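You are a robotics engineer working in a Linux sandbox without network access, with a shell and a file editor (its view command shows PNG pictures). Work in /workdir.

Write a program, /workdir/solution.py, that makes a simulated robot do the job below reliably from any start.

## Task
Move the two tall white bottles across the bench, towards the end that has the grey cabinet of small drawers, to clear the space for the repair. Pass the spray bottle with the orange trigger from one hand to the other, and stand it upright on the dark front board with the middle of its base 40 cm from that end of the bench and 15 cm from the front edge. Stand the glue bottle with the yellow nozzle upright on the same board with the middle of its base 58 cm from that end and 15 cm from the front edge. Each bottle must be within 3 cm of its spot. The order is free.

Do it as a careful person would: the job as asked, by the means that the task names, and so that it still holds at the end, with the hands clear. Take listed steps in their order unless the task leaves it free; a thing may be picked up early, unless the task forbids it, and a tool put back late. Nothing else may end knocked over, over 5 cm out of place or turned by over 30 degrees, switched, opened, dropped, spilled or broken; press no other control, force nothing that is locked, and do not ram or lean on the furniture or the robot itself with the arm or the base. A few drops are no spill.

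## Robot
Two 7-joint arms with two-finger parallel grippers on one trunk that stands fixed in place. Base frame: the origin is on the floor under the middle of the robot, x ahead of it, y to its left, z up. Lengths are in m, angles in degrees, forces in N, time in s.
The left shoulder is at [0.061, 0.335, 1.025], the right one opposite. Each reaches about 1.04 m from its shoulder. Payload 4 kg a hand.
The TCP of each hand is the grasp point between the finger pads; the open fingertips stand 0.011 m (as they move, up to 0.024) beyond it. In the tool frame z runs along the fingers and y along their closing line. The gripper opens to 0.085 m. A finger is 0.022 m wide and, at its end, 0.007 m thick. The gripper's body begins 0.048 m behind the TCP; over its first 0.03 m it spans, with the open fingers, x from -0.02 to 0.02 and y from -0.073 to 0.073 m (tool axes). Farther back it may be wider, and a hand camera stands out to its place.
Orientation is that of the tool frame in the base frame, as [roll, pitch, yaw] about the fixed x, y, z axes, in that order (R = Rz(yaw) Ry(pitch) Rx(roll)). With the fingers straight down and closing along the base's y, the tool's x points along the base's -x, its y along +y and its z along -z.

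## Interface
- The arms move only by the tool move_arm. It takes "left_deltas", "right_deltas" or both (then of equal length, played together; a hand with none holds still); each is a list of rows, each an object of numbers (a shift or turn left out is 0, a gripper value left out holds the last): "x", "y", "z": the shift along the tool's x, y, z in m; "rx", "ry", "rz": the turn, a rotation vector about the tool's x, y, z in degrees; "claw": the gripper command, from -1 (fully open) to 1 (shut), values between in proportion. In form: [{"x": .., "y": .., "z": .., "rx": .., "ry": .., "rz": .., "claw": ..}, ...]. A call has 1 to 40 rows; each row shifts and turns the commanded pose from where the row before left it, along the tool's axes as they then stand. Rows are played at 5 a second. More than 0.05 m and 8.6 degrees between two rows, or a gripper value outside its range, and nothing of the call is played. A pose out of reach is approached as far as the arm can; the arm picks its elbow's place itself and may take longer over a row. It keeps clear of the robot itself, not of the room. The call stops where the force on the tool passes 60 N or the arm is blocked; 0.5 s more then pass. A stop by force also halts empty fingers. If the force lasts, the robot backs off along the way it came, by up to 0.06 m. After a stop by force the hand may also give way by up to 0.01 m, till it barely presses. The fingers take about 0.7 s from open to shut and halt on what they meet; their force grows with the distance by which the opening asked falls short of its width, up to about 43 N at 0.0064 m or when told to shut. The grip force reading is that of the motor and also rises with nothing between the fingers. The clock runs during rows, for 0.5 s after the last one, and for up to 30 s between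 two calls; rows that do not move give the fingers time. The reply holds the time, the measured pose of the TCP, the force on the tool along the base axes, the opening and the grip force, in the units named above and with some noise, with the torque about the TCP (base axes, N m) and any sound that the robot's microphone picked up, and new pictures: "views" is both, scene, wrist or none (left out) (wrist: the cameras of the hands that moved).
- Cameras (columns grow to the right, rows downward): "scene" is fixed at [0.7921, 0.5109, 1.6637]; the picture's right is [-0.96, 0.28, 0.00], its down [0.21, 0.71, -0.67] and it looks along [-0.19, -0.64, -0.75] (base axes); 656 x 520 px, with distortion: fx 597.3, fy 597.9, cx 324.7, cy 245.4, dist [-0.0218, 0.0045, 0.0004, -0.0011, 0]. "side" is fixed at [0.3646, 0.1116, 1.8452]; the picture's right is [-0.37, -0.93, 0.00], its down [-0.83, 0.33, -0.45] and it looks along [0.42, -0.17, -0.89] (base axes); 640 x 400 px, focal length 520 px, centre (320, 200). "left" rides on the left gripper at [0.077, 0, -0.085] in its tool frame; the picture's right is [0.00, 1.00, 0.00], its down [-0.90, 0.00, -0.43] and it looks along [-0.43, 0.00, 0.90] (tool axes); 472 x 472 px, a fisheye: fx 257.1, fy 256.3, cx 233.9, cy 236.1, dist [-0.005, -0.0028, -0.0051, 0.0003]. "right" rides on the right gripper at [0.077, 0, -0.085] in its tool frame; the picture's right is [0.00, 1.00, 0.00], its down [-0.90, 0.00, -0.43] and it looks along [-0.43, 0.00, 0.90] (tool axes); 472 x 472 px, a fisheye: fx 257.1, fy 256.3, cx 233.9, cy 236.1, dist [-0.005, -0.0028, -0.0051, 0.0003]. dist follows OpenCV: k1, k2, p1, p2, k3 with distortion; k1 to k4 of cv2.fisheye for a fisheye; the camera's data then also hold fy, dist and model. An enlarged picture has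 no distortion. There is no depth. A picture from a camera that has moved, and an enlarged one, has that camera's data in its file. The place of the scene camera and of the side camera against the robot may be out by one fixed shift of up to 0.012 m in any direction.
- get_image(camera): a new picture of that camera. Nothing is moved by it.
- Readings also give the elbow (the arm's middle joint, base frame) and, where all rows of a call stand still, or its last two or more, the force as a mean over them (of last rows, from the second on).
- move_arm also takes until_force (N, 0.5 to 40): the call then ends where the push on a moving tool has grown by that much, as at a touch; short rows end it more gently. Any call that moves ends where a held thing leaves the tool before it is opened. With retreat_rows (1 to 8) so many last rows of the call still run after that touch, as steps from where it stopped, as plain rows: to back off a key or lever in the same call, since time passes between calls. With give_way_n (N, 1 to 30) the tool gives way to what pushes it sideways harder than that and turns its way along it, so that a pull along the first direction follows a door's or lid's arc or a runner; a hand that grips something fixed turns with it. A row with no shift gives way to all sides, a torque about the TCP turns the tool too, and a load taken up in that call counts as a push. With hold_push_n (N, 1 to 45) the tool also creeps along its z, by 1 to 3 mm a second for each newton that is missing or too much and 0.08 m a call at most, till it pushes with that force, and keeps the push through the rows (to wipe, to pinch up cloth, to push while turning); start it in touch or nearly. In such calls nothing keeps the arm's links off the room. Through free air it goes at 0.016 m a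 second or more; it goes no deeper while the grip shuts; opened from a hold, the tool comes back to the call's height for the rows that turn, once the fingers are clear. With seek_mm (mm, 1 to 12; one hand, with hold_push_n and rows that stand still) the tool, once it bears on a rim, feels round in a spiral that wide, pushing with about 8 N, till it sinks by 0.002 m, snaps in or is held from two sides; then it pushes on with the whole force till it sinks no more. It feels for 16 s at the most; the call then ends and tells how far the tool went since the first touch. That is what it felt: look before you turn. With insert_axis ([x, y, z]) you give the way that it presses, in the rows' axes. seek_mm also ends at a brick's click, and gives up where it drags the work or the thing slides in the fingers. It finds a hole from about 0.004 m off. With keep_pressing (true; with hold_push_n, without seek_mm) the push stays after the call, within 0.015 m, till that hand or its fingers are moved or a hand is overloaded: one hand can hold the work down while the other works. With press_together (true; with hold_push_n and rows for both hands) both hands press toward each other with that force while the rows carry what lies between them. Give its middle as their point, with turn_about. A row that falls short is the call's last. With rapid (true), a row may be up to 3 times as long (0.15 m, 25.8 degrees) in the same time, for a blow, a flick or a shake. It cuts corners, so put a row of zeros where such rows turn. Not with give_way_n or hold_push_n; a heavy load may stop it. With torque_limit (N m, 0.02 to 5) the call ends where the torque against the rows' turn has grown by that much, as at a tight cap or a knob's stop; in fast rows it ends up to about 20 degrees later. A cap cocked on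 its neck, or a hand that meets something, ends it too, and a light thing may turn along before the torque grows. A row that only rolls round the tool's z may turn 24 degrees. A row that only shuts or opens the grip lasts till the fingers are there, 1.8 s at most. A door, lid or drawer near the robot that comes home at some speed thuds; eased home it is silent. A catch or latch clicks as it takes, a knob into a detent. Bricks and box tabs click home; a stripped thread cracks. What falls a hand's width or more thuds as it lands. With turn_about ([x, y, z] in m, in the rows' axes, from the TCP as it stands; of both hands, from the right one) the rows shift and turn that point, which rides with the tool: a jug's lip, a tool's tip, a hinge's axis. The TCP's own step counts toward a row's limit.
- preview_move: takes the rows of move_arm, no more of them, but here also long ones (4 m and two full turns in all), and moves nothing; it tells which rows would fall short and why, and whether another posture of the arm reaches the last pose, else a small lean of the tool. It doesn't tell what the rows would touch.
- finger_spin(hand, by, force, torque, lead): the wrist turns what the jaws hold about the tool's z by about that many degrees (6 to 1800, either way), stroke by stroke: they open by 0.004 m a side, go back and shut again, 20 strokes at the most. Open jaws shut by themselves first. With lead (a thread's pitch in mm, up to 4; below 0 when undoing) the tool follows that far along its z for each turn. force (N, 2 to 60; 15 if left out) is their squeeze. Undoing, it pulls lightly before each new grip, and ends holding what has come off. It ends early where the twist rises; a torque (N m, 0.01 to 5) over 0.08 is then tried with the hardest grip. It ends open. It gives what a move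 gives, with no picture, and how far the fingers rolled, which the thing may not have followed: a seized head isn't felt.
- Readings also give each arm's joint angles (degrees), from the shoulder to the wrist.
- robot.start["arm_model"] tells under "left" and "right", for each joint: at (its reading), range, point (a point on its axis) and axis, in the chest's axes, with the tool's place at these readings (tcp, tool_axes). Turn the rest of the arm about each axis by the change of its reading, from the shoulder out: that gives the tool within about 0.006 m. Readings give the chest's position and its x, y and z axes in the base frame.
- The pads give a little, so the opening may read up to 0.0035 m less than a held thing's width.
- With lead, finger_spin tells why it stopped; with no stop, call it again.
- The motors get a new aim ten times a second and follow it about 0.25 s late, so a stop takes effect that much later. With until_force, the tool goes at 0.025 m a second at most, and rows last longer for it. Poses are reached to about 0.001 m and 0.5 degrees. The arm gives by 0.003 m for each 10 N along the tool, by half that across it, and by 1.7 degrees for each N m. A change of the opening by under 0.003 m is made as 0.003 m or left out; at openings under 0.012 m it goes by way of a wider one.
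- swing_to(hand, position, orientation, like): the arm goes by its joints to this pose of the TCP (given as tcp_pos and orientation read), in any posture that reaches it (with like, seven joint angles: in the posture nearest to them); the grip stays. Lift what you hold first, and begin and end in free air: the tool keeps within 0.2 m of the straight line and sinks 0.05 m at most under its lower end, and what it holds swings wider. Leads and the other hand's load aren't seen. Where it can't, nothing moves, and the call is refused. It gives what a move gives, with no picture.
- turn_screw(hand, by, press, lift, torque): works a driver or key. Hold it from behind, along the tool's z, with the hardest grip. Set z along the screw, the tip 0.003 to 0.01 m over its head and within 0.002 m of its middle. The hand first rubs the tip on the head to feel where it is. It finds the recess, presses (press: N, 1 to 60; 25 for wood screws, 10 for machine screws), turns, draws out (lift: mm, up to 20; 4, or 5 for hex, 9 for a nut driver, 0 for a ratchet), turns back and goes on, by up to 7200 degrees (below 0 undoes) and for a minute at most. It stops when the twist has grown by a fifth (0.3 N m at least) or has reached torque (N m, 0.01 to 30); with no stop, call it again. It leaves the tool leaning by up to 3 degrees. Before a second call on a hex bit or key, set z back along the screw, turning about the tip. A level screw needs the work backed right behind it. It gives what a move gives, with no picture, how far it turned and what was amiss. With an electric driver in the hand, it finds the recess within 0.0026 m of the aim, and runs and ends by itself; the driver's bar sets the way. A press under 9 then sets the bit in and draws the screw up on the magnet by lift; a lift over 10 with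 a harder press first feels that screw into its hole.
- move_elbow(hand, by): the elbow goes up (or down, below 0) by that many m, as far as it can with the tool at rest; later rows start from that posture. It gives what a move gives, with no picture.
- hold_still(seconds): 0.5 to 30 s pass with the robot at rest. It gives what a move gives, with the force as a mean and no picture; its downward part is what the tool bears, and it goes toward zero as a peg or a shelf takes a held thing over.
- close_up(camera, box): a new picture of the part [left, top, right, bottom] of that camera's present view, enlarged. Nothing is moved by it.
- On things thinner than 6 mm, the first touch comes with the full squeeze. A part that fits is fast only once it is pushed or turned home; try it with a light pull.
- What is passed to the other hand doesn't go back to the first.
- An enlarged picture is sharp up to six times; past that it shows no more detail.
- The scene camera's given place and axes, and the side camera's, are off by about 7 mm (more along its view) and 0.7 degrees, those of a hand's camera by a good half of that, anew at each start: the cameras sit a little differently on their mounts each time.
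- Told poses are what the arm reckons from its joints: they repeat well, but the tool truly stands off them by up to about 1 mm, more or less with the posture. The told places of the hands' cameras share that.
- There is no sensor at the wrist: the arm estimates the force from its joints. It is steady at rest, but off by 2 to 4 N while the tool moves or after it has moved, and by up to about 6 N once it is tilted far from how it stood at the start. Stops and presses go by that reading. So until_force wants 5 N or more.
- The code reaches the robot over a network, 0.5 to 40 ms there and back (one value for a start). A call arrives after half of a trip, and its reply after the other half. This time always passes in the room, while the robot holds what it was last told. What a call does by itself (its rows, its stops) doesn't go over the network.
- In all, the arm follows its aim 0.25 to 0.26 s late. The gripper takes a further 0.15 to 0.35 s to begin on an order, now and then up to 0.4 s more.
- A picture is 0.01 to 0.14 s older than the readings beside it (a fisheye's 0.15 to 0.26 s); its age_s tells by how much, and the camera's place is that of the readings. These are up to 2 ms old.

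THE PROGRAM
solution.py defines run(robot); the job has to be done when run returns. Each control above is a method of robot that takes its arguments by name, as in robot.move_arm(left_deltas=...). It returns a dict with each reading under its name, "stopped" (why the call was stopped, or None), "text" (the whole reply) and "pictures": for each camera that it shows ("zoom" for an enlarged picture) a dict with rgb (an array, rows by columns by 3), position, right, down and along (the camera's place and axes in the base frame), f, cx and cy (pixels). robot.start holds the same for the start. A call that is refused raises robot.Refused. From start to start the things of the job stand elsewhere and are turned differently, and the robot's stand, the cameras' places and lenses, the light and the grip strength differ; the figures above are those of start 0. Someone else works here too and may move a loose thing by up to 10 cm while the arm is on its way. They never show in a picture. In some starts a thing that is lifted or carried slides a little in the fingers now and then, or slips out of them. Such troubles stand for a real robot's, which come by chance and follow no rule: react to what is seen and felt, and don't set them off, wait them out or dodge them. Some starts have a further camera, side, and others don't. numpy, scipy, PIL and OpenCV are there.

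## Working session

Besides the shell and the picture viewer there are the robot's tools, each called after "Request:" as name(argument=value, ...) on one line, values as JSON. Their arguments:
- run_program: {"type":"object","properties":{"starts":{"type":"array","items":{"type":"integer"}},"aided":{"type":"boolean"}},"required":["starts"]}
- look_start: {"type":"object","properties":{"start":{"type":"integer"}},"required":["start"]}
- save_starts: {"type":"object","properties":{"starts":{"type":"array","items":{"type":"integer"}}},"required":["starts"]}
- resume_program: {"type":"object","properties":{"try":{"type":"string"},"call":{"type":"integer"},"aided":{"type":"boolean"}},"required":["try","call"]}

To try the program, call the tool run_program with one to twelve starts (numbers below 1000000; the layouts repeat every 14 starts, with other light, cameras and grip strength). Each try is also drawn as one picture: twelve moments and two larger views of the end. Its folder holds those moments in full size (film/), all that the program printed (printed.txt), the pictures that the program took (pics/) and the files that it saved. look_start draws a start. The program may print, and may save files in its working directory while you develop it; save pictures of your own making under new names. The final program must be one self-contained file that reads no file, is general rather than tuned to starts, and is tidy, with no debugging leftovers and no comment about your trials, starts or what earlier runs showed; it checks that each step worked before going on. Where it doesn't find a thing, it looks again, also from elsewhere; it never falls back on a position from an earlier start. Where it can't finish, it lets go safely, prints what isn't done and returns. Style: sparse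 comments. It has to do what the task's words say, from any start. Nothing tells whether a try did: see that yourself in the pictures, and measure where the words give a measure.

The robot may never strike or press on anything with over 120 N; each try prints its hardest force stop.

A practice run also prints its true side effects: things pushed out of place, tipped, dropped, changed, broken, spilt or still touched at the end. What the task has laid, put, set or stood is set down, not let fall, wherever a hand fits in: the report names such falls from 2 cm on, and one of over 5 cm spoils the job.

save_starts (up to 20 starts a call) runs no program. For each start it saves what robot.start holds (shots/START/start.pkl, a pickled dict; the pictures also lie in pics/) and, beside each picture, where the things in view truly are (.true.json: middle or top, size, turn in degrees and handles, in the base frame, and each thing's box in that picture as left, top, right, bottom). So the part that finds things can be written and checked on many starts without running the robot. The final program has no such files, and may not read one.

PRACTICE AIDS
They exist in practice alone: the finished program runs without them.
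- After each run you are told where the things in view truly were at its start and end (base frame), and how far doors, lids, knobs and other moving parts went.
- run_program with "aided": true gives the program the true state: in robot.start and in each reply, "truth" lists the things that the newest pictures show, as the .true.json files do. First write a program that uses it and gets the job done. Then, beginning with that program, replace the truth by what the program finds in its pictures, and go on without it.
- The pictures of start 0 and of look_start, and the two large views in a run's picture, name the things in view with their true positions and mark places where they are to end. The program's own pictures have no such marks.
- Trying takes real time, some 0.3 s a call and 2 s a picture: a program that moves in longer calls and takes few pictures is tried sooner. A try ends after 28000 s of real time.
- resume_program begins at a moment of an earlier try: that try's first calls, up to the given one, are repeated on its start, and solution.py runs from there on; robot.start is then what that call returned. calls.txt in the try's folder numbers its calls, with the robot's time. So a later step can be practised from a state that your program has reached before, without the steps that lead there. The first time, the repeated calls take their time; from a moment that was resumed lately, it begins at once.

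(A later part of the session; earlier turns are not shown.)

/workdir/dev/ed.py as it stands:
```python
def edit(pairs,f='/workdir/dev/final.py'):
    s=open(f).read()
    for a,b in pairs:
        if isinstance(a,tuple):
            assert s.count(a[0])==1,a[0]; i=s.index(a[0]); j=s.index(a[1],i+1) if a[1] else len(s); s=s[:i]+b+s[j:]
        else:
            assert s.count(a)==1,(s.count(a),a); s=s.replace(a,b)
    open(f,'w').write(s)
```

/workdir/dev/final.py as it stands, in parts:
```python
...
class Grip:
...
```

View /workdir/pics/show.png

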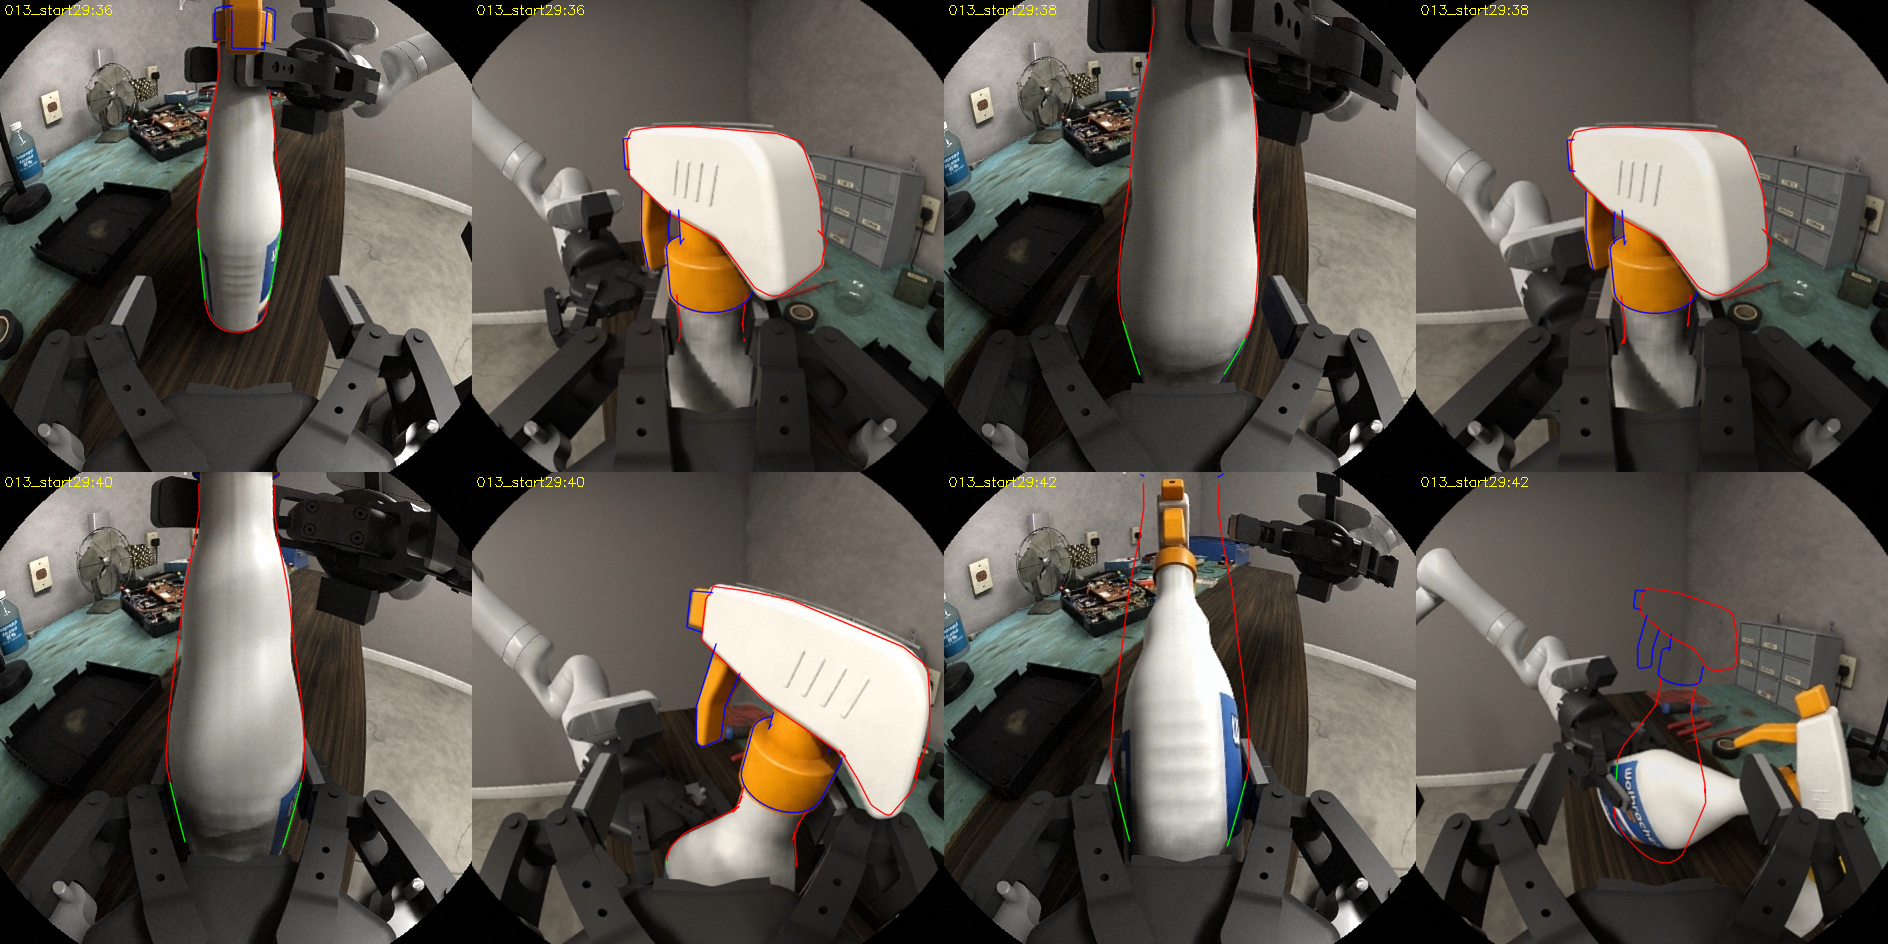

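```bash
cd /workdir && for d in runs/013_* runs/012_*; do echo "== $d"; grep -A14 '>> pass_over' $d/log.txt | grep -E "gap 0.05|spra seen left|spra seen right" | tail -3 | cut -c1-170; grep -m2 "gap 0.0[23]" $d/log.txt | cut -c1-100; done 2>&1 | head -150; grep -n "" runs/013_start29/calls.txt | sed -n 55,85p | cut -c1-140
```

```text
== runs/013_start28
      OBS40 spra seen right [0.68] [0.77  0.105 0.875] yaw -69 tilt 0.7 rel [-0.    -0.001  0.004] 0.4s
91.0 L move_ [0.766 0.119 0.955] -68 15 F [1.4, -0.5, -0.1] gap 0.0565 38.0 [-15  61 -17  71 -76  59 127] 
      OBS42 spra seen left [0.83] [0.771 0.103 0.873] yaw -68 tilt 0.5 rel [0.004 0.001 0.016] 0.5s
45.2 R move_ [ 0.828 -0.325  1.044] 50 -4 F [1.6, 0.7, 1.8] gap 0.03 37.7 [-40  70 -43  66 -73  55 1
46.5 R move_ [ 0.829 -0.326  1.069] 50 -4 F [1.5, 0.6, -6.4] gap 0.03 37.8 [-40  68 -43  65 -72  55 
== runs/013_start29
      OBS38 spra seen right [0.68] [0.747 0.097 0.875] yaw -69 tilt 1.7 rel [0.001 0.001 0.   ] 0.5s
76.9 L move_ [0.738 0.116 0.956] -68 15 F [-1.9, -0.9, 0.3] gap 0.0564 21.1 [-16  58 -18  79 -79  57 132] 
      OBS40 spra seen left [0.81] [0.743 0.115 0.875] yaw -67 tilt 10.0 rel [ 0.003 -0.002  0.017] 0.5s
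37.3 R move_ [ 0.833 -0.227  1.044] 51 -4 F [-4.0, -3.8, -3.9] gap 0.0299 20.5 [-34  69 -45  72 -80 
38.6 R move_ [ 0.833 -0.227  1.068] 51 -4 F [-4.0, -3.8, -12.5] gap 0.0299 20.7 [-34  67 -45  72 -80
== runs/013_start30
      OBS34 spra seen right [0.69] [0.775 0.105 0.875] yaw -68 tilt 1.0 rel [-0.001 -0.     0.004] 0.5s
73.9 L move_ [0.768 0.12  0.955] -68 15 F [-0.6, 1.3, -1.6] gap 0.0567 42.3 [-15  61 -18  71 -75  58 126] 
      OBS36 spra seen left [0.8] [0.776 0.106 0.872] yaw -68 tilt 1.4 rel [ 0.003 -0.     0.016] 0.5s
37.7 R move_ [ 0.85  -0.28   1.044] 51 -4 F [1.0, -4.4, -1.7] gap 0.0301 42.0 [-35  71 -43  64 -75  
39.0 R move_ [ 0.85  -0.279  1.069] 51 -4 F [0.1, -3.4, -10.6] gap 0.0301 42.6 [-35  68 -43  64 -74 
== runs/013_start31
      OBS34 spra seen right [0.75] [0.722 0.102 0.874] yaw -76 tilt 0.7 rel [-0.001 -0.     0.001] 0.5s
81.3 L move_ [0.718 0.119 0.954] -76 15 F [-1.0, 3.5, 1.1] gap 0.0564 35.8 [-17  60 -18  74 -71  65 129] 
      OBS36 spra seen left [0.83] [0.727 0.101 0.873] yaw -76 tilt 2.0 rel [ 0.005 -0.002  0.018] 0.5s
46.1 R move_ [ 0.725 -0.199  1.045] 51 -4 F [1.3, -0.6, 2.3] gap 0.0297 35.9 [-41  62 -48  98 -98  4
47.4 R move_ [ 0.725 -0.199  1.068] 51 -4 F [1.2, -0.3, -6.6] gap 0.0297 35.3 [-41  59 -48  98 -98  
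== runs/013_start33
      OBS38 spra seen right [0.76] [0.698 0.1   0.877] yaw -76 tilt 1.1 rel [0.    0.    0.003] 0.5s
78.0 L move_ [0.692 0.118 0.957] -76 15 F [-6.6, -0.3, -0.8] gap 0.0562 29.8 [-18  58 -19  80 -72  64 133] 
      OBS40 spra seen left [0.79] [0.7   0.102 0.875] yaw -76 tilt 1.3 rel [ 0.004 -0.001  0.016] 0.5s
37.2 R move_ [ 0.72  -0.362  1.044] 50 -4 F [2.1, -2.5, -0.2] gap 0.03 30.1 [-54  64 -43  87 -75  58
38.5 R move_ [ 0.72  -0.363  1.069] 50 -4 F [2.8, -1.9, -9.6] gap 0.03 29.4 [-54  61 -44  86 -75  58
== runs/013_start34
      OBS40 spra seen right [0.73] [0.674 0.107 0.873] yaw -62 tilt 5.2 rel [-0.003  0.    -0.01 ] 0.5s
89.6 L move_ [0.664 0.113 0.953] -63 15 F [-1.9, 0.6, 2.2] gap 0.0571 27.7 [-20  51 -21 102 -94  53 152] 
      OBS42 spra seen left [0.78] [0.677 0.095 0.87 ] yaw -63 tilt 4.0 rel [ 0.004 -0.001  0.016] 0.5s
37.1 R move_ [ 0.712 -0.401  1.044] 51 -4 F [-0.8, -0.3, 3.5] gap 0.03 27.8 [-57  65 -43  82 -69  62
38.6 R move_ [ 0.712 -0.4    1.069] 51 -4 F [-3.0, 1.5, -6.7] gap 0.0297 28.1 [-57  63 -44  82 -69  
== runs/013_start35
      OBS42 spra seen right [0.74] [0.726 0.1   0.877] yaw -69 tilt 0.7 rel [ 0.001 -0.     0.   ] 0.4s
152.4 L move_ [0.719 0.116 0.957] -69 15 F [1.8, -3.7, 1.1] gap 0.0563 34.0 [-17  57 -19  82 -79  58 134] 
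      OBS44 spra seen left [0.74] [0.726 0.102 0.876] yaw -69 tilt 0.9 rel [ 0.005 -0.     0.015] 0.5s
86.5 R move_ [ 0.784 -0.457  1.044] 51 -4 F [2.8, -0.4, 1.1] gap 0.0296 35.1 [-49  71 -38  58 -65  6
87.8 R move_ [ 0.784 -0.457  1.069] 51 -4 F [1.7, 1.1, -5.6] gap 0.0296 34.9 [-50  69 -39  58 -65  6
== runs/013_start36
      OBS40 spra seen right [0.7] [0.717 0.08  0.869] yaw -53 tilt 1.1 rel [-0.003  0.    -0.022] 0.5s
82.8 L move_ [0.705 0.092 0.949] -53 15 F [-2.6, 0.6, 0.2] gap 0.0563 29.8 [ -13   51  -20  102 -113   47  160] 
      OBS42 spra seen left [0.75] [0.723 0.071 0.866] yaw -53 tilt 9.4 rel [ 0.003 -0.     0.015] 0.5s
37.8 R move_ [ 0.805 -0.404  1.044] 50 -4 F [2.9, -0.6, -0.7] gap 0.0301 29.6 [-46  71 -41  62 -68  
39.1 R move_ [ 0.806 -0.404  1.068] 50 -4 F [3.8, 1.6, -8.9] gap 0.0301 29.5 [-46  69 -41  62 -68  6
== runs/013_start37
      OBS38 spra seen right [0.73] [0.722 0.102 0.875] yaw -76 tilt 0.4 rel [0.    0.    0.002] 0.5s
77.2 L move_ [0.718 0.118 0.955] -76 15 F [-2.4, 0.9, 1.7] gap 0.0566 34.9 [-17  60 -18  74 -71  65 128] 
      OBS40 spra seen left [0.85] [0.725 0.103 0.874] yaw -76 tilt 1.0 rel [ 0.004 -0.001  0.016] 0.5s
37.2 R move_ [ 0.754 -0.292  1.044] 51 -4 F [0.5, -3.6, -0.8] gap 0.03 34.9 [-46  65 -45  86 -81  52
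38.5 R move_ [ 0.754 -0.292  1.069] 51 -4 F [-0.3, -1.5, -10.4] gap 0.03 35.4 [-46  62 -46  86 -81  
== runs/013_start38
      OBS40 spra seen right [0.8] [0.773 0.105 0.873] yaw -68 tilt 0.4 rel [-0.001 -0.001  0.005] 0.5s
81.6 L move_ [0.767 0.118 0.953] -67 15 F [-0.6, 0.4, 1.6] gap 0.0563 33.1 [-15  60 -17  72 -78  58 128] 
      OBS42 spra seen left [0.86] [0.773 0.104 0.871] yaw -67 tilt 0.3 rel [0.004 0.    0.015] 0.5s
37.9 R move_ [ 0.849 -0.427  1.045] 50 -4 F [0.0, -1.6, -3.3] gap 0.0294 33.7 [-41  76 -39  45 -63  
39.2 R move_ [ 0.85  -0.426  1.068] 50 -4 F [1.2, 1.3, -12.2] gap 0.0294 34.1 [-41  74 -39  44 -63  
== runs/013_start39
      OBS38 spra seen right [0.73] [0.681 0.104 0.876] yaw -76 tilt 1.8 rel [-0.     0.     0.003] 0.5s
90.3 L move_ [0.673 0.119 0.955] -76 15 F [-6.9, 3.3, -0.7] gap 0.0563 20.8 [-19  56 -19  85 -73  63 136] 
      OBS40 spra seen left [0.79] [0.684 0.107 0.874] yaw -76 tilt 2.7 rel [ 0.004 -0.004  0.014] 0.4s
47.8 R move_ [ 0.716 -0.252  1.044] 51 -4 F [-3.1, -1.3, -2.2] gap 0.0301 20.3 [-48  63 -49  97 -89 
49.1 R move_ [ 0.716 -0.251  1.069] 51 -4 F [-2.8, 1.1, -11.1] gap 0.0301 20.3 [-48  60 -50  97 -89 
== runs/013_start40
      OBS36 spra seen right [0.7] [0.729 0.094 0.876] yaw -77 tilt 2.4 rel [ 0.     0.001 -0.001] 0.5s
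78.6 L move_ [0.723 0.114 0.956] -77 15 F [-1.6, 4.8, -1.7] gap 0.0568 25.5 [-16  61 -18  70 -69  66 126] 
      OBS38 spra seen left [0.8] [0.733 0.095 0.874] yaw -77 tilt 3.1 rel [ 0.004 -0.002  0.018] 0.5s
38.9 R move_ [ 0.732 -0.254  1.044] 51 -4 F [-0.9, -2.5, -0.7] gap 0.0299 25.1 [-46  64 -49  93 -86 
40.3 R move_ [ 0.732 -0.254  1.069] 51 -4 F [0.5, -1.2, -11.0] gap 0.0299 25.0 [-47  61 -49  93 -86 
== runs/012_start3
55:55 61.0 s get_image
56:56 63.0 s move_arm
57:57 63.0 s get_image
58:58 63.1 s get_image
59:59 64.9 s move_arm
60:60 64.9 s get_image
61:61 65.0 s get_image
62:62 65.7 s preview_move
63:63 65.7 s preview_move
64:64 68.5 s move_arm
65:65 68.5 s get_image
66:66 68.5 s get_image
67:67 72.2 s move_arm
68:68 72.2 s get_image
69:69 72.2 s get_image
70:70 74.5 s move_arm
71:71 74.5 s get_image
72:72 74.6 s get_image
73:73 76.9 s move_arm
74:74 78.4 s move_arm
75:75 78.4 s get_image
76:76 78.5 s get_image
77:77 80.1 s move_arm
78:78 83.0 s move_arm
79:79 84.1 s hold_still
80:80 85.2 s hold_still
81:81 86.3 s hold_still
82:82 86.3 s get_image
83:83 86.4 s get_image
84:84 90.2 s get_image
85:85 90.3 s get_image
```

```bash
cd /workdir && for d in runs/013_start3[3469] runs/013_start40; do echo "== $d"; grep -v "glue seen -" $d/log.txt | grep -B5 -A12 'Setback' | cut -c1-150; done 2>&1 | head -150; grep -n "0\.1[0-9]*" dev/aided3.py | head -20; for r in runs/00[1-9]*; do echo $r $(grep -h -E "^(H_|GRIP|SPRAY_|NECK|BODY)" $r/solution.py | head -3 | tr '\n' ';' | cut -c1-150); done | awk -F_ '!s[$1]++'
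```

```text
== runs/013_start33
      OBS44 spra seen left [0.75] [0.714 0.16  0.874] yaw -69 tilt 0.8 rel [ 0.003 -0.001  0.016] 2.2s
91.5 L move_ [0.718 0.232 0.955] -62 15 F [-3.8, -1.2, -1.5] gap 0.0562 29.4 [-27  55 -17  85 -78  62 136] 
      OBS46 spra seen left [0.72] [0.727 0.217 0.874] yaw -62 tilt 0.9 rel [ 0.003 -0.001  0.016] 2.8s
96.6 L move_ [0.731 0.288 0.959] -55 15 F [-3.1, -1.0, 1.9] gap 0.0555 22.8 [-32  54 -16  87 -82  60 139] 
      OBS48 spra seen left [0.66] [0.74  0.275 0.85 ] yaw -55 tilt 1.3 rel [-0.025 -0.     0.022] 2.4s
Setback: the spray bottle has slid in the left hand.
>> let_go
      OBS50 spra seen left [0.67] [0.74  0.274 0.85 ] yaw -55 tilt 1.2 rel [-0.024 -0.     0.021] 2.3s
>> set_down spray bottle 
102.5 L move_ [0.73  0.288 0.959] -55 15 F [-3.0, -0.2, -0.6] gap 0.0555 29.5 [-32  54 -16  87 -82  60 139] 
103.6 L move_ [0.73  0.288 0.959] -55 15 F [-4.4, 0.0, 4.5] gap 0.0555 29.6 [-32  54 -16  87 -82  60 139] 
      OBS52 spra seen left [0.67] [0.738 0.274 0.85 ] yaw -55 tilt 1.2 rel [-0.024  0.     0.022] 2.4s
107.3 L move_ [0.73  0.287 0.956] -55 15 F [-3.3, 0.0, 1.6] gap 0.0851 0.1 [-32  54 -16  87 -82  60 138] 
108.5 L move_ [0.73  0.288 0.952] -55 15 F [-2.6, -0.8, 2.5] gap 0.0851 0.1 [-32  55 -16  87 -82  60 139] 
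110.6 L move_ [0.663 0.383 0.983] -55 15 F [-5.5, -1.1, -1.2] gap 0.0851 0.3 [-43  50 -13  90 -74  70 137] 
>> survey
113.0 L move_ [0.56  0.421 1.17 ] -45 22 F [-2.7, -2.3, -0.9] gap 0.0851 0.0 [-52  19  -9  97 -68  78 113] 
117.6 R move_ [ 0.56  -0.46   1.199] 28 22 F [2.4, -0.6, 0.2] gap 0.0851 0.0 [-23  10  29 104 -78  74 109] 
== runs/013_start34
== runs/013_start36
      OBS48 spra seen left [0.79] [0.733 0.173 0.869] yaw -54 tilt 11.3 rel [ 0.004 -0.     0.014] 0.4s
95.7 L move_ [0.718 0.249 0.948] -55 15 F [0.1, -4.5, -1.6] gap 0.0563 29.9 [-27  53 -14  92 -88  59 143] 
      OBS50 spra seen left [0.76] [0.737 0.224 0.87 ] yaw -54 tilt 11.7 rel [0.004 0.    0.014] 0.5s
98.1 L move_ [0.722 0.299 0.947] -55 16 F [-1.8, -2.5, -1.6] gap 0.0563 29.9 [-31  55 -12  87 -82  63 138] 
      OBS52 spra seen left [0.77] [0.74  0.269 0.872] yaw -55 tilt 14.4 rel [0.006 0.001 0.014] 0.5s
Setback: the spray bottle has slid in the left hand.
>> let_go
      OBS54 spra seen left [0.79] [0.74  0.268 0.872] yaw -54 tilt 15.1 rel [0.006 0.001 0.014] 0.4s
>> set_down spray bottle 
100.4 L move_ [0.727 0.29  0.939] -55 23 F [-1.9, 1.2, -1.4] gap 0.0563 30.0 [-26  51  -9  87 -79  58 133] 
103.0 L move_ [0.728 0.289 0.932] -55 23 F [0.8, 0.3, 6.5] gap 0.0563 30.3 [-26  52 -10  87 -79  58 134] 
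104.1 L hold_ [0.728 0.289 0.932] -55 23 F [0.8, 0.2, 6.5] gap 0.0563 29.5 [-26  52 -10  87 -79  58 134] 
105.2 L hold_ [0.728 0.289 0.932] -55 23 F [0.9, 0.4, 6.4] gap 0.0563 30.5 [-26  52 -10  87 -79  58 134] 
106.3 L hold_ [0.728 0.289 0.932] -55 23 F [0.9, 0.1, 6.4] gap 0.0563 29.7 [-26  52 -10  87 -79  58 134] 
      OBS56 spra seen left [0.77] [0.74  0.276 0.851] yaw -55 tilt 2.5 rel [ 0.004 -0.     0.014] 0.5s
108.5 L move_ [0.729 0.289 0.932] -55 23 F [-1.6, 0.7, 0.9] gap 0.0851 0.2 [-26  52 -10  87 -79  58 134] 
109.7 L move_ [0.727 0.291 0.923] -54 23 F [0.0, -0.1, 2.0] gap 0.0851 0.1 [-27  53 -10  87 -79  58 135] 
110.8 L hold_ [0.727 0.291 0.923] -54 23 F [-0.1, -0.2, 1.9] gap 0.0851 0.0 [-27  53 -10  87 -79  58 135] 
== runs/013_start39
      OBS60 spra seen - [0.8] [0.693 0.279 0.85 ] yaw -55 tilt 0.0 0.4s
155.0 R move_ [ 0.693 -0.11   0.915] 6 20 F [-3.2, 1.0, 1.3] gap 0.0399 20.3 [ -5  61 -53 116 -30 -76  49] 
156.9 R move_ [ 0.693 -0.11   0.941] 5 20 F [-1.6, 0.8, 2.8] gap 0.0399 20.4 [ -6  58 -55 116 -33 -74  51] 
      OBS62 spra seen - [0.79] [0.693 0.279 0.85 ] yaw -55 tilt 0.0 0.6s
      OBS62 glue seen right [0.7] [ 0.696 -0.111  0.85 ] yaw -175 tilt 0.4 rel [-0.023  0.001  0.011] 0.6s
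Setback: the glue bottle has slid in the right hand.
>> let_go
      OBS64 spra seen - [0.8] [0.693 0.279 0.85 ] yaw -55 tilt 0.0 0.6s
      OBS64 glue seen right [0.71] [ 0.697 -0.111  0.85 ] yaw -175 tilt 0.5 rel [-0.023  0.001  0.012] 0.6s
>> set_down glue bottle 
160.0 R move_ [ 0.693 -0.11   0.943] 6 20 F [-1.2, 0.5, -3.1] gap 0.0399 20.5 [ -6  58 -55 116 -34 -74  51] 
161.5 R move_ [ 0.694 -0.11   0.941] 5 20 F [-3.5, 0.5, 4.6] gap 0.0399 20.7 [ -6  58 -55 116 -33 -74  50] 
162.6 R hold_ [ 0.694 -0.11   0.941] 5 20 F [-4.0, 0.6, 3.5] gap 0.0399 21.2 [ -6  58 -55 116 -33 -74  50] 
163.8 R hold_ [ 0.694 -0.11   0.941] 5 19 F [-3.5, 0.1, 4.7] gap 0.0399 21.0 [ -6  58 -55 116 -33 -74  50] 
164.9 R hold_ [ 0.694 -0.11   0.941] 5 19 F [-3.3, 0.3, 4.5] gap 0.0399 20.6 [ -6  58 -55 116 -33 -74  50] 
      OBS66 spra seen - [0.78] [0.693 0.279 0.85 ] yaw -55 tilt 0.0 0.5s
      OBS66 glue seen right [0.71] [ 0.697 -0.111  0.85 ] yaw -175 tilt 0.4 rel [-0.023  0.001  0.011] 0.5s
168.1 R move_ [ 0.694 -0.11   0.94 ] 5 20 F [-2.6, 1.4, 1.3] gap 0.0847 0.1 [ -6  58 -55 116 -33 -74  50] 
--
      OBS76 glue seen right [0.8] [ 0.7   -0.109  0.875] yaw -174 tilt 1.3 rel [ 0.001 -0.     0.004] 0.5s
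>> carry glue bottle 
195.0 R move_ [ 0.694 -0.058  0.941] 13 20 F [-1.2, 0.0, 1.1] gap 0.0395 20.8 [ -3  56 -51 114 -30 -66  49] 
      OBS78 spra seen - [0.78] [0.693 0.279 0.85 ] yaw -55 tilt 0.0 1.4s
      OBS78 glue seen right [0.53, 0.52] [ 0.688 -0.061  0.853] yaw -167 tilt 6.0 rel [-0.026  0.001 -0.004] 1.4s
Setback: the glue bottle has slid in the right hand.
>> let_go
      OBS80 spra seen - [0.76] [0.693 0.279 0.85 ] yaw -55 tilt 0.0 1.4s
      OBS80 glue seen right [0.53, 0.53] [ 0.688 -0.061  0.853] yaw -167 tilt 6.0 rel [-0.027  0.001 -0.004] 1.4s
>> set_down glue bottle 
199.1 R move_ [ 0.698 -0.058  0.94 ] 13 23 F [-3.7, 0.9, -2.6] gap 0.0395 20.3 [ -3  55 -51 112 -34 -61  52] 
200.9 R move_ [ 0.698 -0.057  0.939] 13 23 F [-1.8, 1.4, 0.3] gap 0.0395 20.3 [ -3  55 -51 111 -34 -61  52] stopped in row 4 (right hand): the force o
      OBS82 spra seen - [0.74] [0.693 0.279 0.85 ] yaw -55 tilt 0.0 1.4s
      OBS82 glue seen right [0.5, 0.5] [ 0.687 -0.061  0.852] yaw -167 tilt 2.3 rel [-0.026  0.001 -0.004] 1.4s
203.8 R move_ [ 0.698 -0.058  0.939] 13 23 F [-1.9, 1.8, 0.0] gap 0.0851 0.1 [ -3  55 -51 112 -34 -61  52] 
204.9 R move_ [ 0.698 -0.058  0.935] 13 23 F [-2.1, 2.1, 0.7] gap 0.0851 0.1 [ -3  55 -51 112 -33 -61  51] 
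207.3 R move_ [ 0.59  -0.084  0.982] 13 23 F [-0.2, 1.5, 0.4] gap 0.0851 0.0 [ -4  43 -57 130 -41 -69  44] 
>> survey
== runs/013_start40
      OBS60 spra seen - [0.81] [0.742 0.336 0.85 ] yaw -53 tilt 0.0 0.4s
128.2 R move_ [ 0.734 -0.117  0.916] 78 20 F [0.2, -1.1, -0.1] gap 0.04 25.0 [ -5  62   4  67 -80  76 127] 
130.1 R move_ [ 0.734 -0.117  0.94 ] 78 20 F [0.1, 1.3, -5.0] gap 0.0397 24.5 [ -4  60   5  67 -80  77 124] 
      OBS62 spra seen - [0.77] [0.742 0.336 0.85 ] yaw -53 tilt 0.0 1.4s
      OBS62 glue seen right [0.59, 0.69] [ 0.739 -0.096  0.852] yaw 78 tilt 8.5 rel [-0.018  0.     0.02 ] 1.4s
Setback: the glue bottle has slid in the right hand.
>> let_go
      OBS64 spra seen - [0.79] [0.742 0.336 0.85 ] yaw -53 tilt 0.0 0.6s
      OBS64 glue seen right [0.72] [ 0.74  -0.096  0.852] yaw 78 tilt 8.5 rel [-0.018 -0.     0.02 ] 0.6s
>> set_down glue bottle 
133.4 R move_ [ 0.737 -0.109  0.943] 78 25 F [-2.5, 1.2, -4.2] gap 0.0397 25.0 [ -1  58   8  65 -77  75 119] 
135.3 R move_ [ 0.737 -0.109  0.942] 78 25 F [-2.2, 1.0, -0.8] gap 0.0397 24.7 [ -2  58   8  65 -77  75 119] stopped in row 5 (right hand): the force 
      OBS66 spra seen - [0.81] [0.742 0.336 0.85 ] yaw -53 tilt 0.0 0.6s
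      OBS66 glue seen right [0.65] [ 0.74  -0.094  0.852] yaw 78 tilt 3.9 rel [-0.018 -0.     0.021] 0.6s
137.5 R move_ [ 0.737 -0.109  0.943] 78 25 F [-2.1, 1.4, -0.8] gap 0.0853 0.1 [ -2  58   8  65 -77  75 119] 
138.6 R move_ [ 0.737 -0.109  0.938] 78 25 F [-0.9, 2.7, -0.7] gap 0.0853 0.1 [ -2  59   7  65 -77  75 119] 
141.5 R move_ [ 0.715 -0.215  0.989] 78 25 F [-1.3, -0.2, -0.8] gap 0.0853 0.2 [-11  54   9  64 -72  85 118] 
>> survey
100:    top=T('bench front board')['top']; x0,y0=top[0]-0.14,top[1]+1.02
109:        for d in (0.16,0.08,0.002):
110:            P=foot(SP)+UP*0.194-R[:,2]*d
116:        for Q in ([lane,P[1]-0.02,z],[lane,G[1]+0.13,z]):
122:        H=np.array([x0+0.13,max(G[1]+0.18,0.1),z])
126:        for d in (0.14,0.07,0.0):
132:        p,R=b.pose('right'); b.smooth('right',p-UP*0.005,R); b.smooth('right',p-UP*0.005-hd(72)*0.12,R); log('right','back',SP); b.pic('right','passed'); b.pic('left','passed')
133:        goal=np.array([x0+0.15,y0-0.4,0.85]); ly=-55; RL=aim(ly,15)
138:        b.smooth('left',P-RL[:,2]*0.12,RL); log('left','back',SP); b.pic('left','placed')
140:        p,R=b.pose('right'); b.smooth('right',p+UP*0.1,R,0.2)
144:        for d in (0.15,0.08,0.0):
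149:        R=aim(35 if h=='right' else -30,20);P=np.array([x0+0.15,y0-0.58,0.92])-R[:,2]*0.003
153:        b.smooth(h,P-R[:,2]*0.12,R); log(h,'back',GL); b.pic(h,'gplaced'); both('end'); print('goals',goal,y0-0.58)
runs/002_start13
runs/003_start6
runs/004_start0
runs/005_start10
runs/006_start10
runs/007_start3
runs/008_start6
runs/009_start1grep: runs/002_start13/solution.py: No such file or directory
```

```bash
cd /workdir/dev && cp final.py final_v1.py && python - <<'E'
from ed import edit
edit([("SPRAY_BODY = Grip(0.08, 15, 0.016, (0.05, 0.066), (0, 180), (0, 10, -10, 20, -20))","SPRAY_BODY = Grip(0.15, 0, 0.002, (0.026, 0.05), (0, 180), (0, 10, -10, 20, -20))")])
E
cd .. && cat dev/final.py dev/wrap.py > solution.py
```

```text
(no output)
```

Request:
run_program(starts=[29,33,36,39], aided=true)

```text
start 29: the program ran to its end; ended at 218 s after 191 calls; force stops 0; side effects: none; picture: runs/014_start29/film.png
truly, at the start (base frame, m): spray bottle middle [0.833, -0.225, 0.985], turned -90.0 degrees; bench front board top [0.78, -0.29, 0.85], turned -90.0 degrees; glue bottle middle [0.809, -0.065, 0.937], turned 50.0 degrees
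truly, at the end (base frame, m): spray bottle middle [0.792, 0.322, 0.985], turned -55.0 degrees; bench front board top [0.78, -0.29, 0.85], turned -90.0 degrees; glue bottle middle [0.789, 0.146, 0.937], turned 37.0 degrees; spray bottle trigger middle [0.771, 0.352, 1.075], turned to -0.0 degrees (shut 0.0, open 20.0)
truly, parts that move: spray bottle trigger turns from 0 (shut) to 20 (open) degrees: -0 at the start, -0 to -0 on the way, -0 at the end; left stick yoke turns from -28 (shut) to 28 (open) degrees: 0.4 at the start, 0.4 to 0.4 on the way, 0.4 at the end; right stick yoke turns from -28 (shut) to 28 (open) degrees: 0.4 at the start, 0.4 to 0.4 on the way, 0.4 at the end; left control stick turns from 0 (shut) to 28 (open) degrees: 0 at the start, 0 to 0 on the way, 0 at the end; yellow toggle switch turns from -14 (shut) to 14 (open) degrees: 14 at the start, 14 to 14 on the way, 14 at the end; right control stick turns from 0 (shut) to 28 (open) degrees: 0 at the start, 0 to 0 on the way, 0 at the end; aerial tip slides from 0 (shut) to 145 (open) mm: -0 at the start, -0 to -0 on the way, -0 at the end; red toggle switch turns from -14 (shut) to 14 (open) degrees: 14 at the start, 14 to 14 on the way, 14 at the end
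Setback: the glue bottle has slid in the right hand.

start 33: the program ran to its end; ended at 186 s after 160 calls; force stops 0; side effects: none; picture: runs/014_start33/film.png
truly, at the start (base frame, m): spray bottle middle [0.722, -0.357, 0.985], turned -90.0 degrees; bench front board top [0.73, -0.34, 0.85], turned -90.0 degrees; glue bottle middle [0.721, -0.123, 0.937], turned -122.0 degrees
truly, at the end (base frame, m): spray bottle middle [0.743, 0.275, 0.985], turned -55.0 degrees; bench front board top [0.73, -0.34, 0.85], turned -90.0 degrees; glue bottle middle [0.741, 0.095, 0.937], turned -144.0 degrees; spray bottle trigger middle [0.722, 0.305, 1.075], turned to -0.0 degrees (shut 0.0, open 20.0)
truly, parts that move: spray bottle trigger turns from 0 (shut) to 20 (open) degrees: -0 at the start, -0 to -0 on the way, -0 at the end; left stick yoke turns from -28 (shut) to 28 (open) degrees: 0.4 at the start, 0.4 to 0.4 on the way, 0.4 at the end; left control stick turns from 0 (shut) to 28 (open) degrees: 0 at the start, 0 to 0 on the way, 0 at the end; right stick yoke turns from -28 (shut) to 28 (open) degrees: 0.4 at the start, 0.4 to 0.4 on the way, 0.4 at the end; right control stick turns from 0 (shut) to 28 (open) degrees: 0 at the start, 0 to 0 on the way, 0 at the end; yellow toggle switch turns from -14 (shut) to 14 (open) degrees: 14 at the start, 14 to 14 on the way, 14 at the end; aerial tip slides from 0 (shut) to 145 (open) mm: -0 at the start, -0 to -0 on the way, -0 at the end; red toggle switch turns from -14 (shut) to 14 (open) degrees: 14 at the start, 14 to 14 on the way, 14 at the end

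start 36: the program ran to its end; ended at 178 s after 169 calls; force stops 0; side effects: none; picture: runs/014_start36/film.png
truly, at the start (base frame, m): spray bottle middle [0.808, -0.399, 0.985], turned -90.0 degrees; bench front board top [0.73, -0.34, 0.85], turned -90.0 degrees; glue bottle middle [0.782, -0.127, 0.937], turned 88.0 degrees
truly, at the end (base frame, m): spray bottle middle [0.74, 0.275, 0.985], turned -55.0 degrees; bench front board top [0.73, -0.34, 0.85], turned -90.0 degrees; glue bottle middle [0.781, -0.139, 0.937], turned 85.0 degrees; spray bottle trigger middle [0.719, 0.305, 1.075], turned to -0.0 degrees (shut 0.0, open 20.0)
truly, parts that move: spray bottle trigger turns from 0 (shut) to 20 (open) degrees: -0 at the start, -0 to -0 on the way, -0 at the end; left stick yoke turns from -28 (shut) to 28 (open) degrees: 0.4 at the start, 0.4 to 0.4 on the way, 0.4 at the end; yellow toggle switch turns from -14 (shut) to 14 (open) degrees: 14 at the start, 14 to 14 on the way, 14 at the end; left control stick turns from 0 (shut) to 28 (open) degrees: 0 at the start, 0 to 0 on the way, 0 at the end; aerial tip slides from 0 (shut) to 145 (open) mm: -0 at the start, -0 to -0 on the way, -0 at the end; red toggle switch turns from -14 (shut) to 14 (open) degrees: 14 at the start, 14 to 14 on the way, 14 at the end; right stick yoke turns from -28 (shut) to 28 (open) degrees: 0.4 at the start, 0.4 to 0.4 on the way, 0.4 at the end; right control stick turns from 0 (shut) to 28 (open) degrees: 0 at the start, 0 to 0 on the way, 0 at the end
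Setback: the glue bottle has slid in the right hand. | Setback: there is no clear way to carry the glue bottle. | Not done: the glue bottle is not seen standing on its spot.

start 39: the program ran to its end; ended at 1624 s after 683 calls; force stops 0; side effects: none; picture: runs/014_start39/film.png
truly, at the start (base frame, m): spray bottle middle [0.718, -0.248, 0.985], turned -90.0 degrees; bench front board top [0.68, -0.34, 0.85], turned -90.0 degrees; glue bottle middle [0.695, -0.11, 0.937], turned 5.0 degrees
truly, at the end (base frame, m): spray bottle middle [0.682, 0.184, 0.985], turned -67.0 degrees; bench front board top [0.68, -0.34, 0.85], turned -90.0 degrees; glue bottle middle [0.695, -0.11, 0.937], turned 5.0 degrees; spray bottle trigger middle [0.668, 0.218, 1.075], turned to -0.0 degrees (shut 0.0, open 20.0); pliers middle [0.882, 0.352, 0.858], turned 10.0 degrees
truly, parts that move: spray bottle trigger turns from 0 (shut) to 20 (open) degrees: -0 at the start, -0 to -0 on the way, -0 at the end; left stick yoke turns from -28 (shut) to 28 (open) degrees: 0.4 at the start, 0.4 to 0.4 on the way, 0.4 at the end; left control stick turns from 0 (shut) to 28 (open) degrees: 0 at the start, 0 to 0 on the way, 0 at the end; right stick yoke turns from -28 (shut) to 28 (open) degrees: 0.4 at the start, 0.4 to 0.4 on the way, 0.4 at the end; right control stick turns from 0 (shut) to 28 (open) degrees: 0 at the start, 0 to 0 on the way, 0 at the end; red toggle switch turns from -14 (shut) to 14 (open) degrees: 14 at the start, 14 to 14 on the way, 14 at the end; yellow toggle switch turns from -14 (shut) to 14 (open) degrees: 14 at the start, 14 to 14 on the way, 14 at the end; aerial tip slides from 0 (shut) to 145 (open)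 mm: -0 at the start, -0 to -0 on the way, -0 at the end
Setback: the left hand did not arrive: stopped in row 7 (left hand): the held thing left the tool; the commanded pose is now the measured one. | Setback: the spray bottle is not where the left hand was going. | Setback: the spray bottle is not where the left hand was going. | Setback: the spray bottle is not where the left hand was going. | Setback: the spray bottle is not where the left hand was going. | Setback: the spray bottle is not where the left hand was going. | Setback: the spray bottle is not where the left hand was going. | Setback: the spray bottle is not where the left hand was going. | Setback: the spray bottle is not where the left hand was going. | Setback: the spray bottle is not where the left hand was going. | Setback: the spray bottle is not where the left hand was going. | Setback: the spray bottle is not where the left hand was going. | Setback: the spray bottle is not where the left hand was going. | Setback: the spray bottle is not where the left hand was going. | Setback: the spray bottle is not where the left hand was going. | Setback: the spray bottle is not where the left hand was going. | Setback: the spray bottle is not where the left hand was going. | Setback: the spray bottle is not where the left hand was going. | Setback: the spray bottle is not where the left hand was going. | Setback: the spray bottle is not where the left hand was going. | Setback: the spray bottle is not where the left hand was going. | Setback: the spray bottle is not where the left hand was going. | Setback: the spray bottle is not where the left hand was going. | Setback: the spray bottle is not where the left hand was going. | Setback: the spray bottle is not where the left hand was going. | Setback: the spray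 bottle is not where the left hand was going. | Setback: the spray bottle is not where the left hand was going. | Setback: the spray bottle is not where the left hand was going. | Setback: the spray bottle is not where the left hand was going. | Setback: the spray bottle is not where the left hand was going. | Not done: the spray bottle is not seen standing on its spot. | Not done: the glue bottle is not seen standing on its spot.
```

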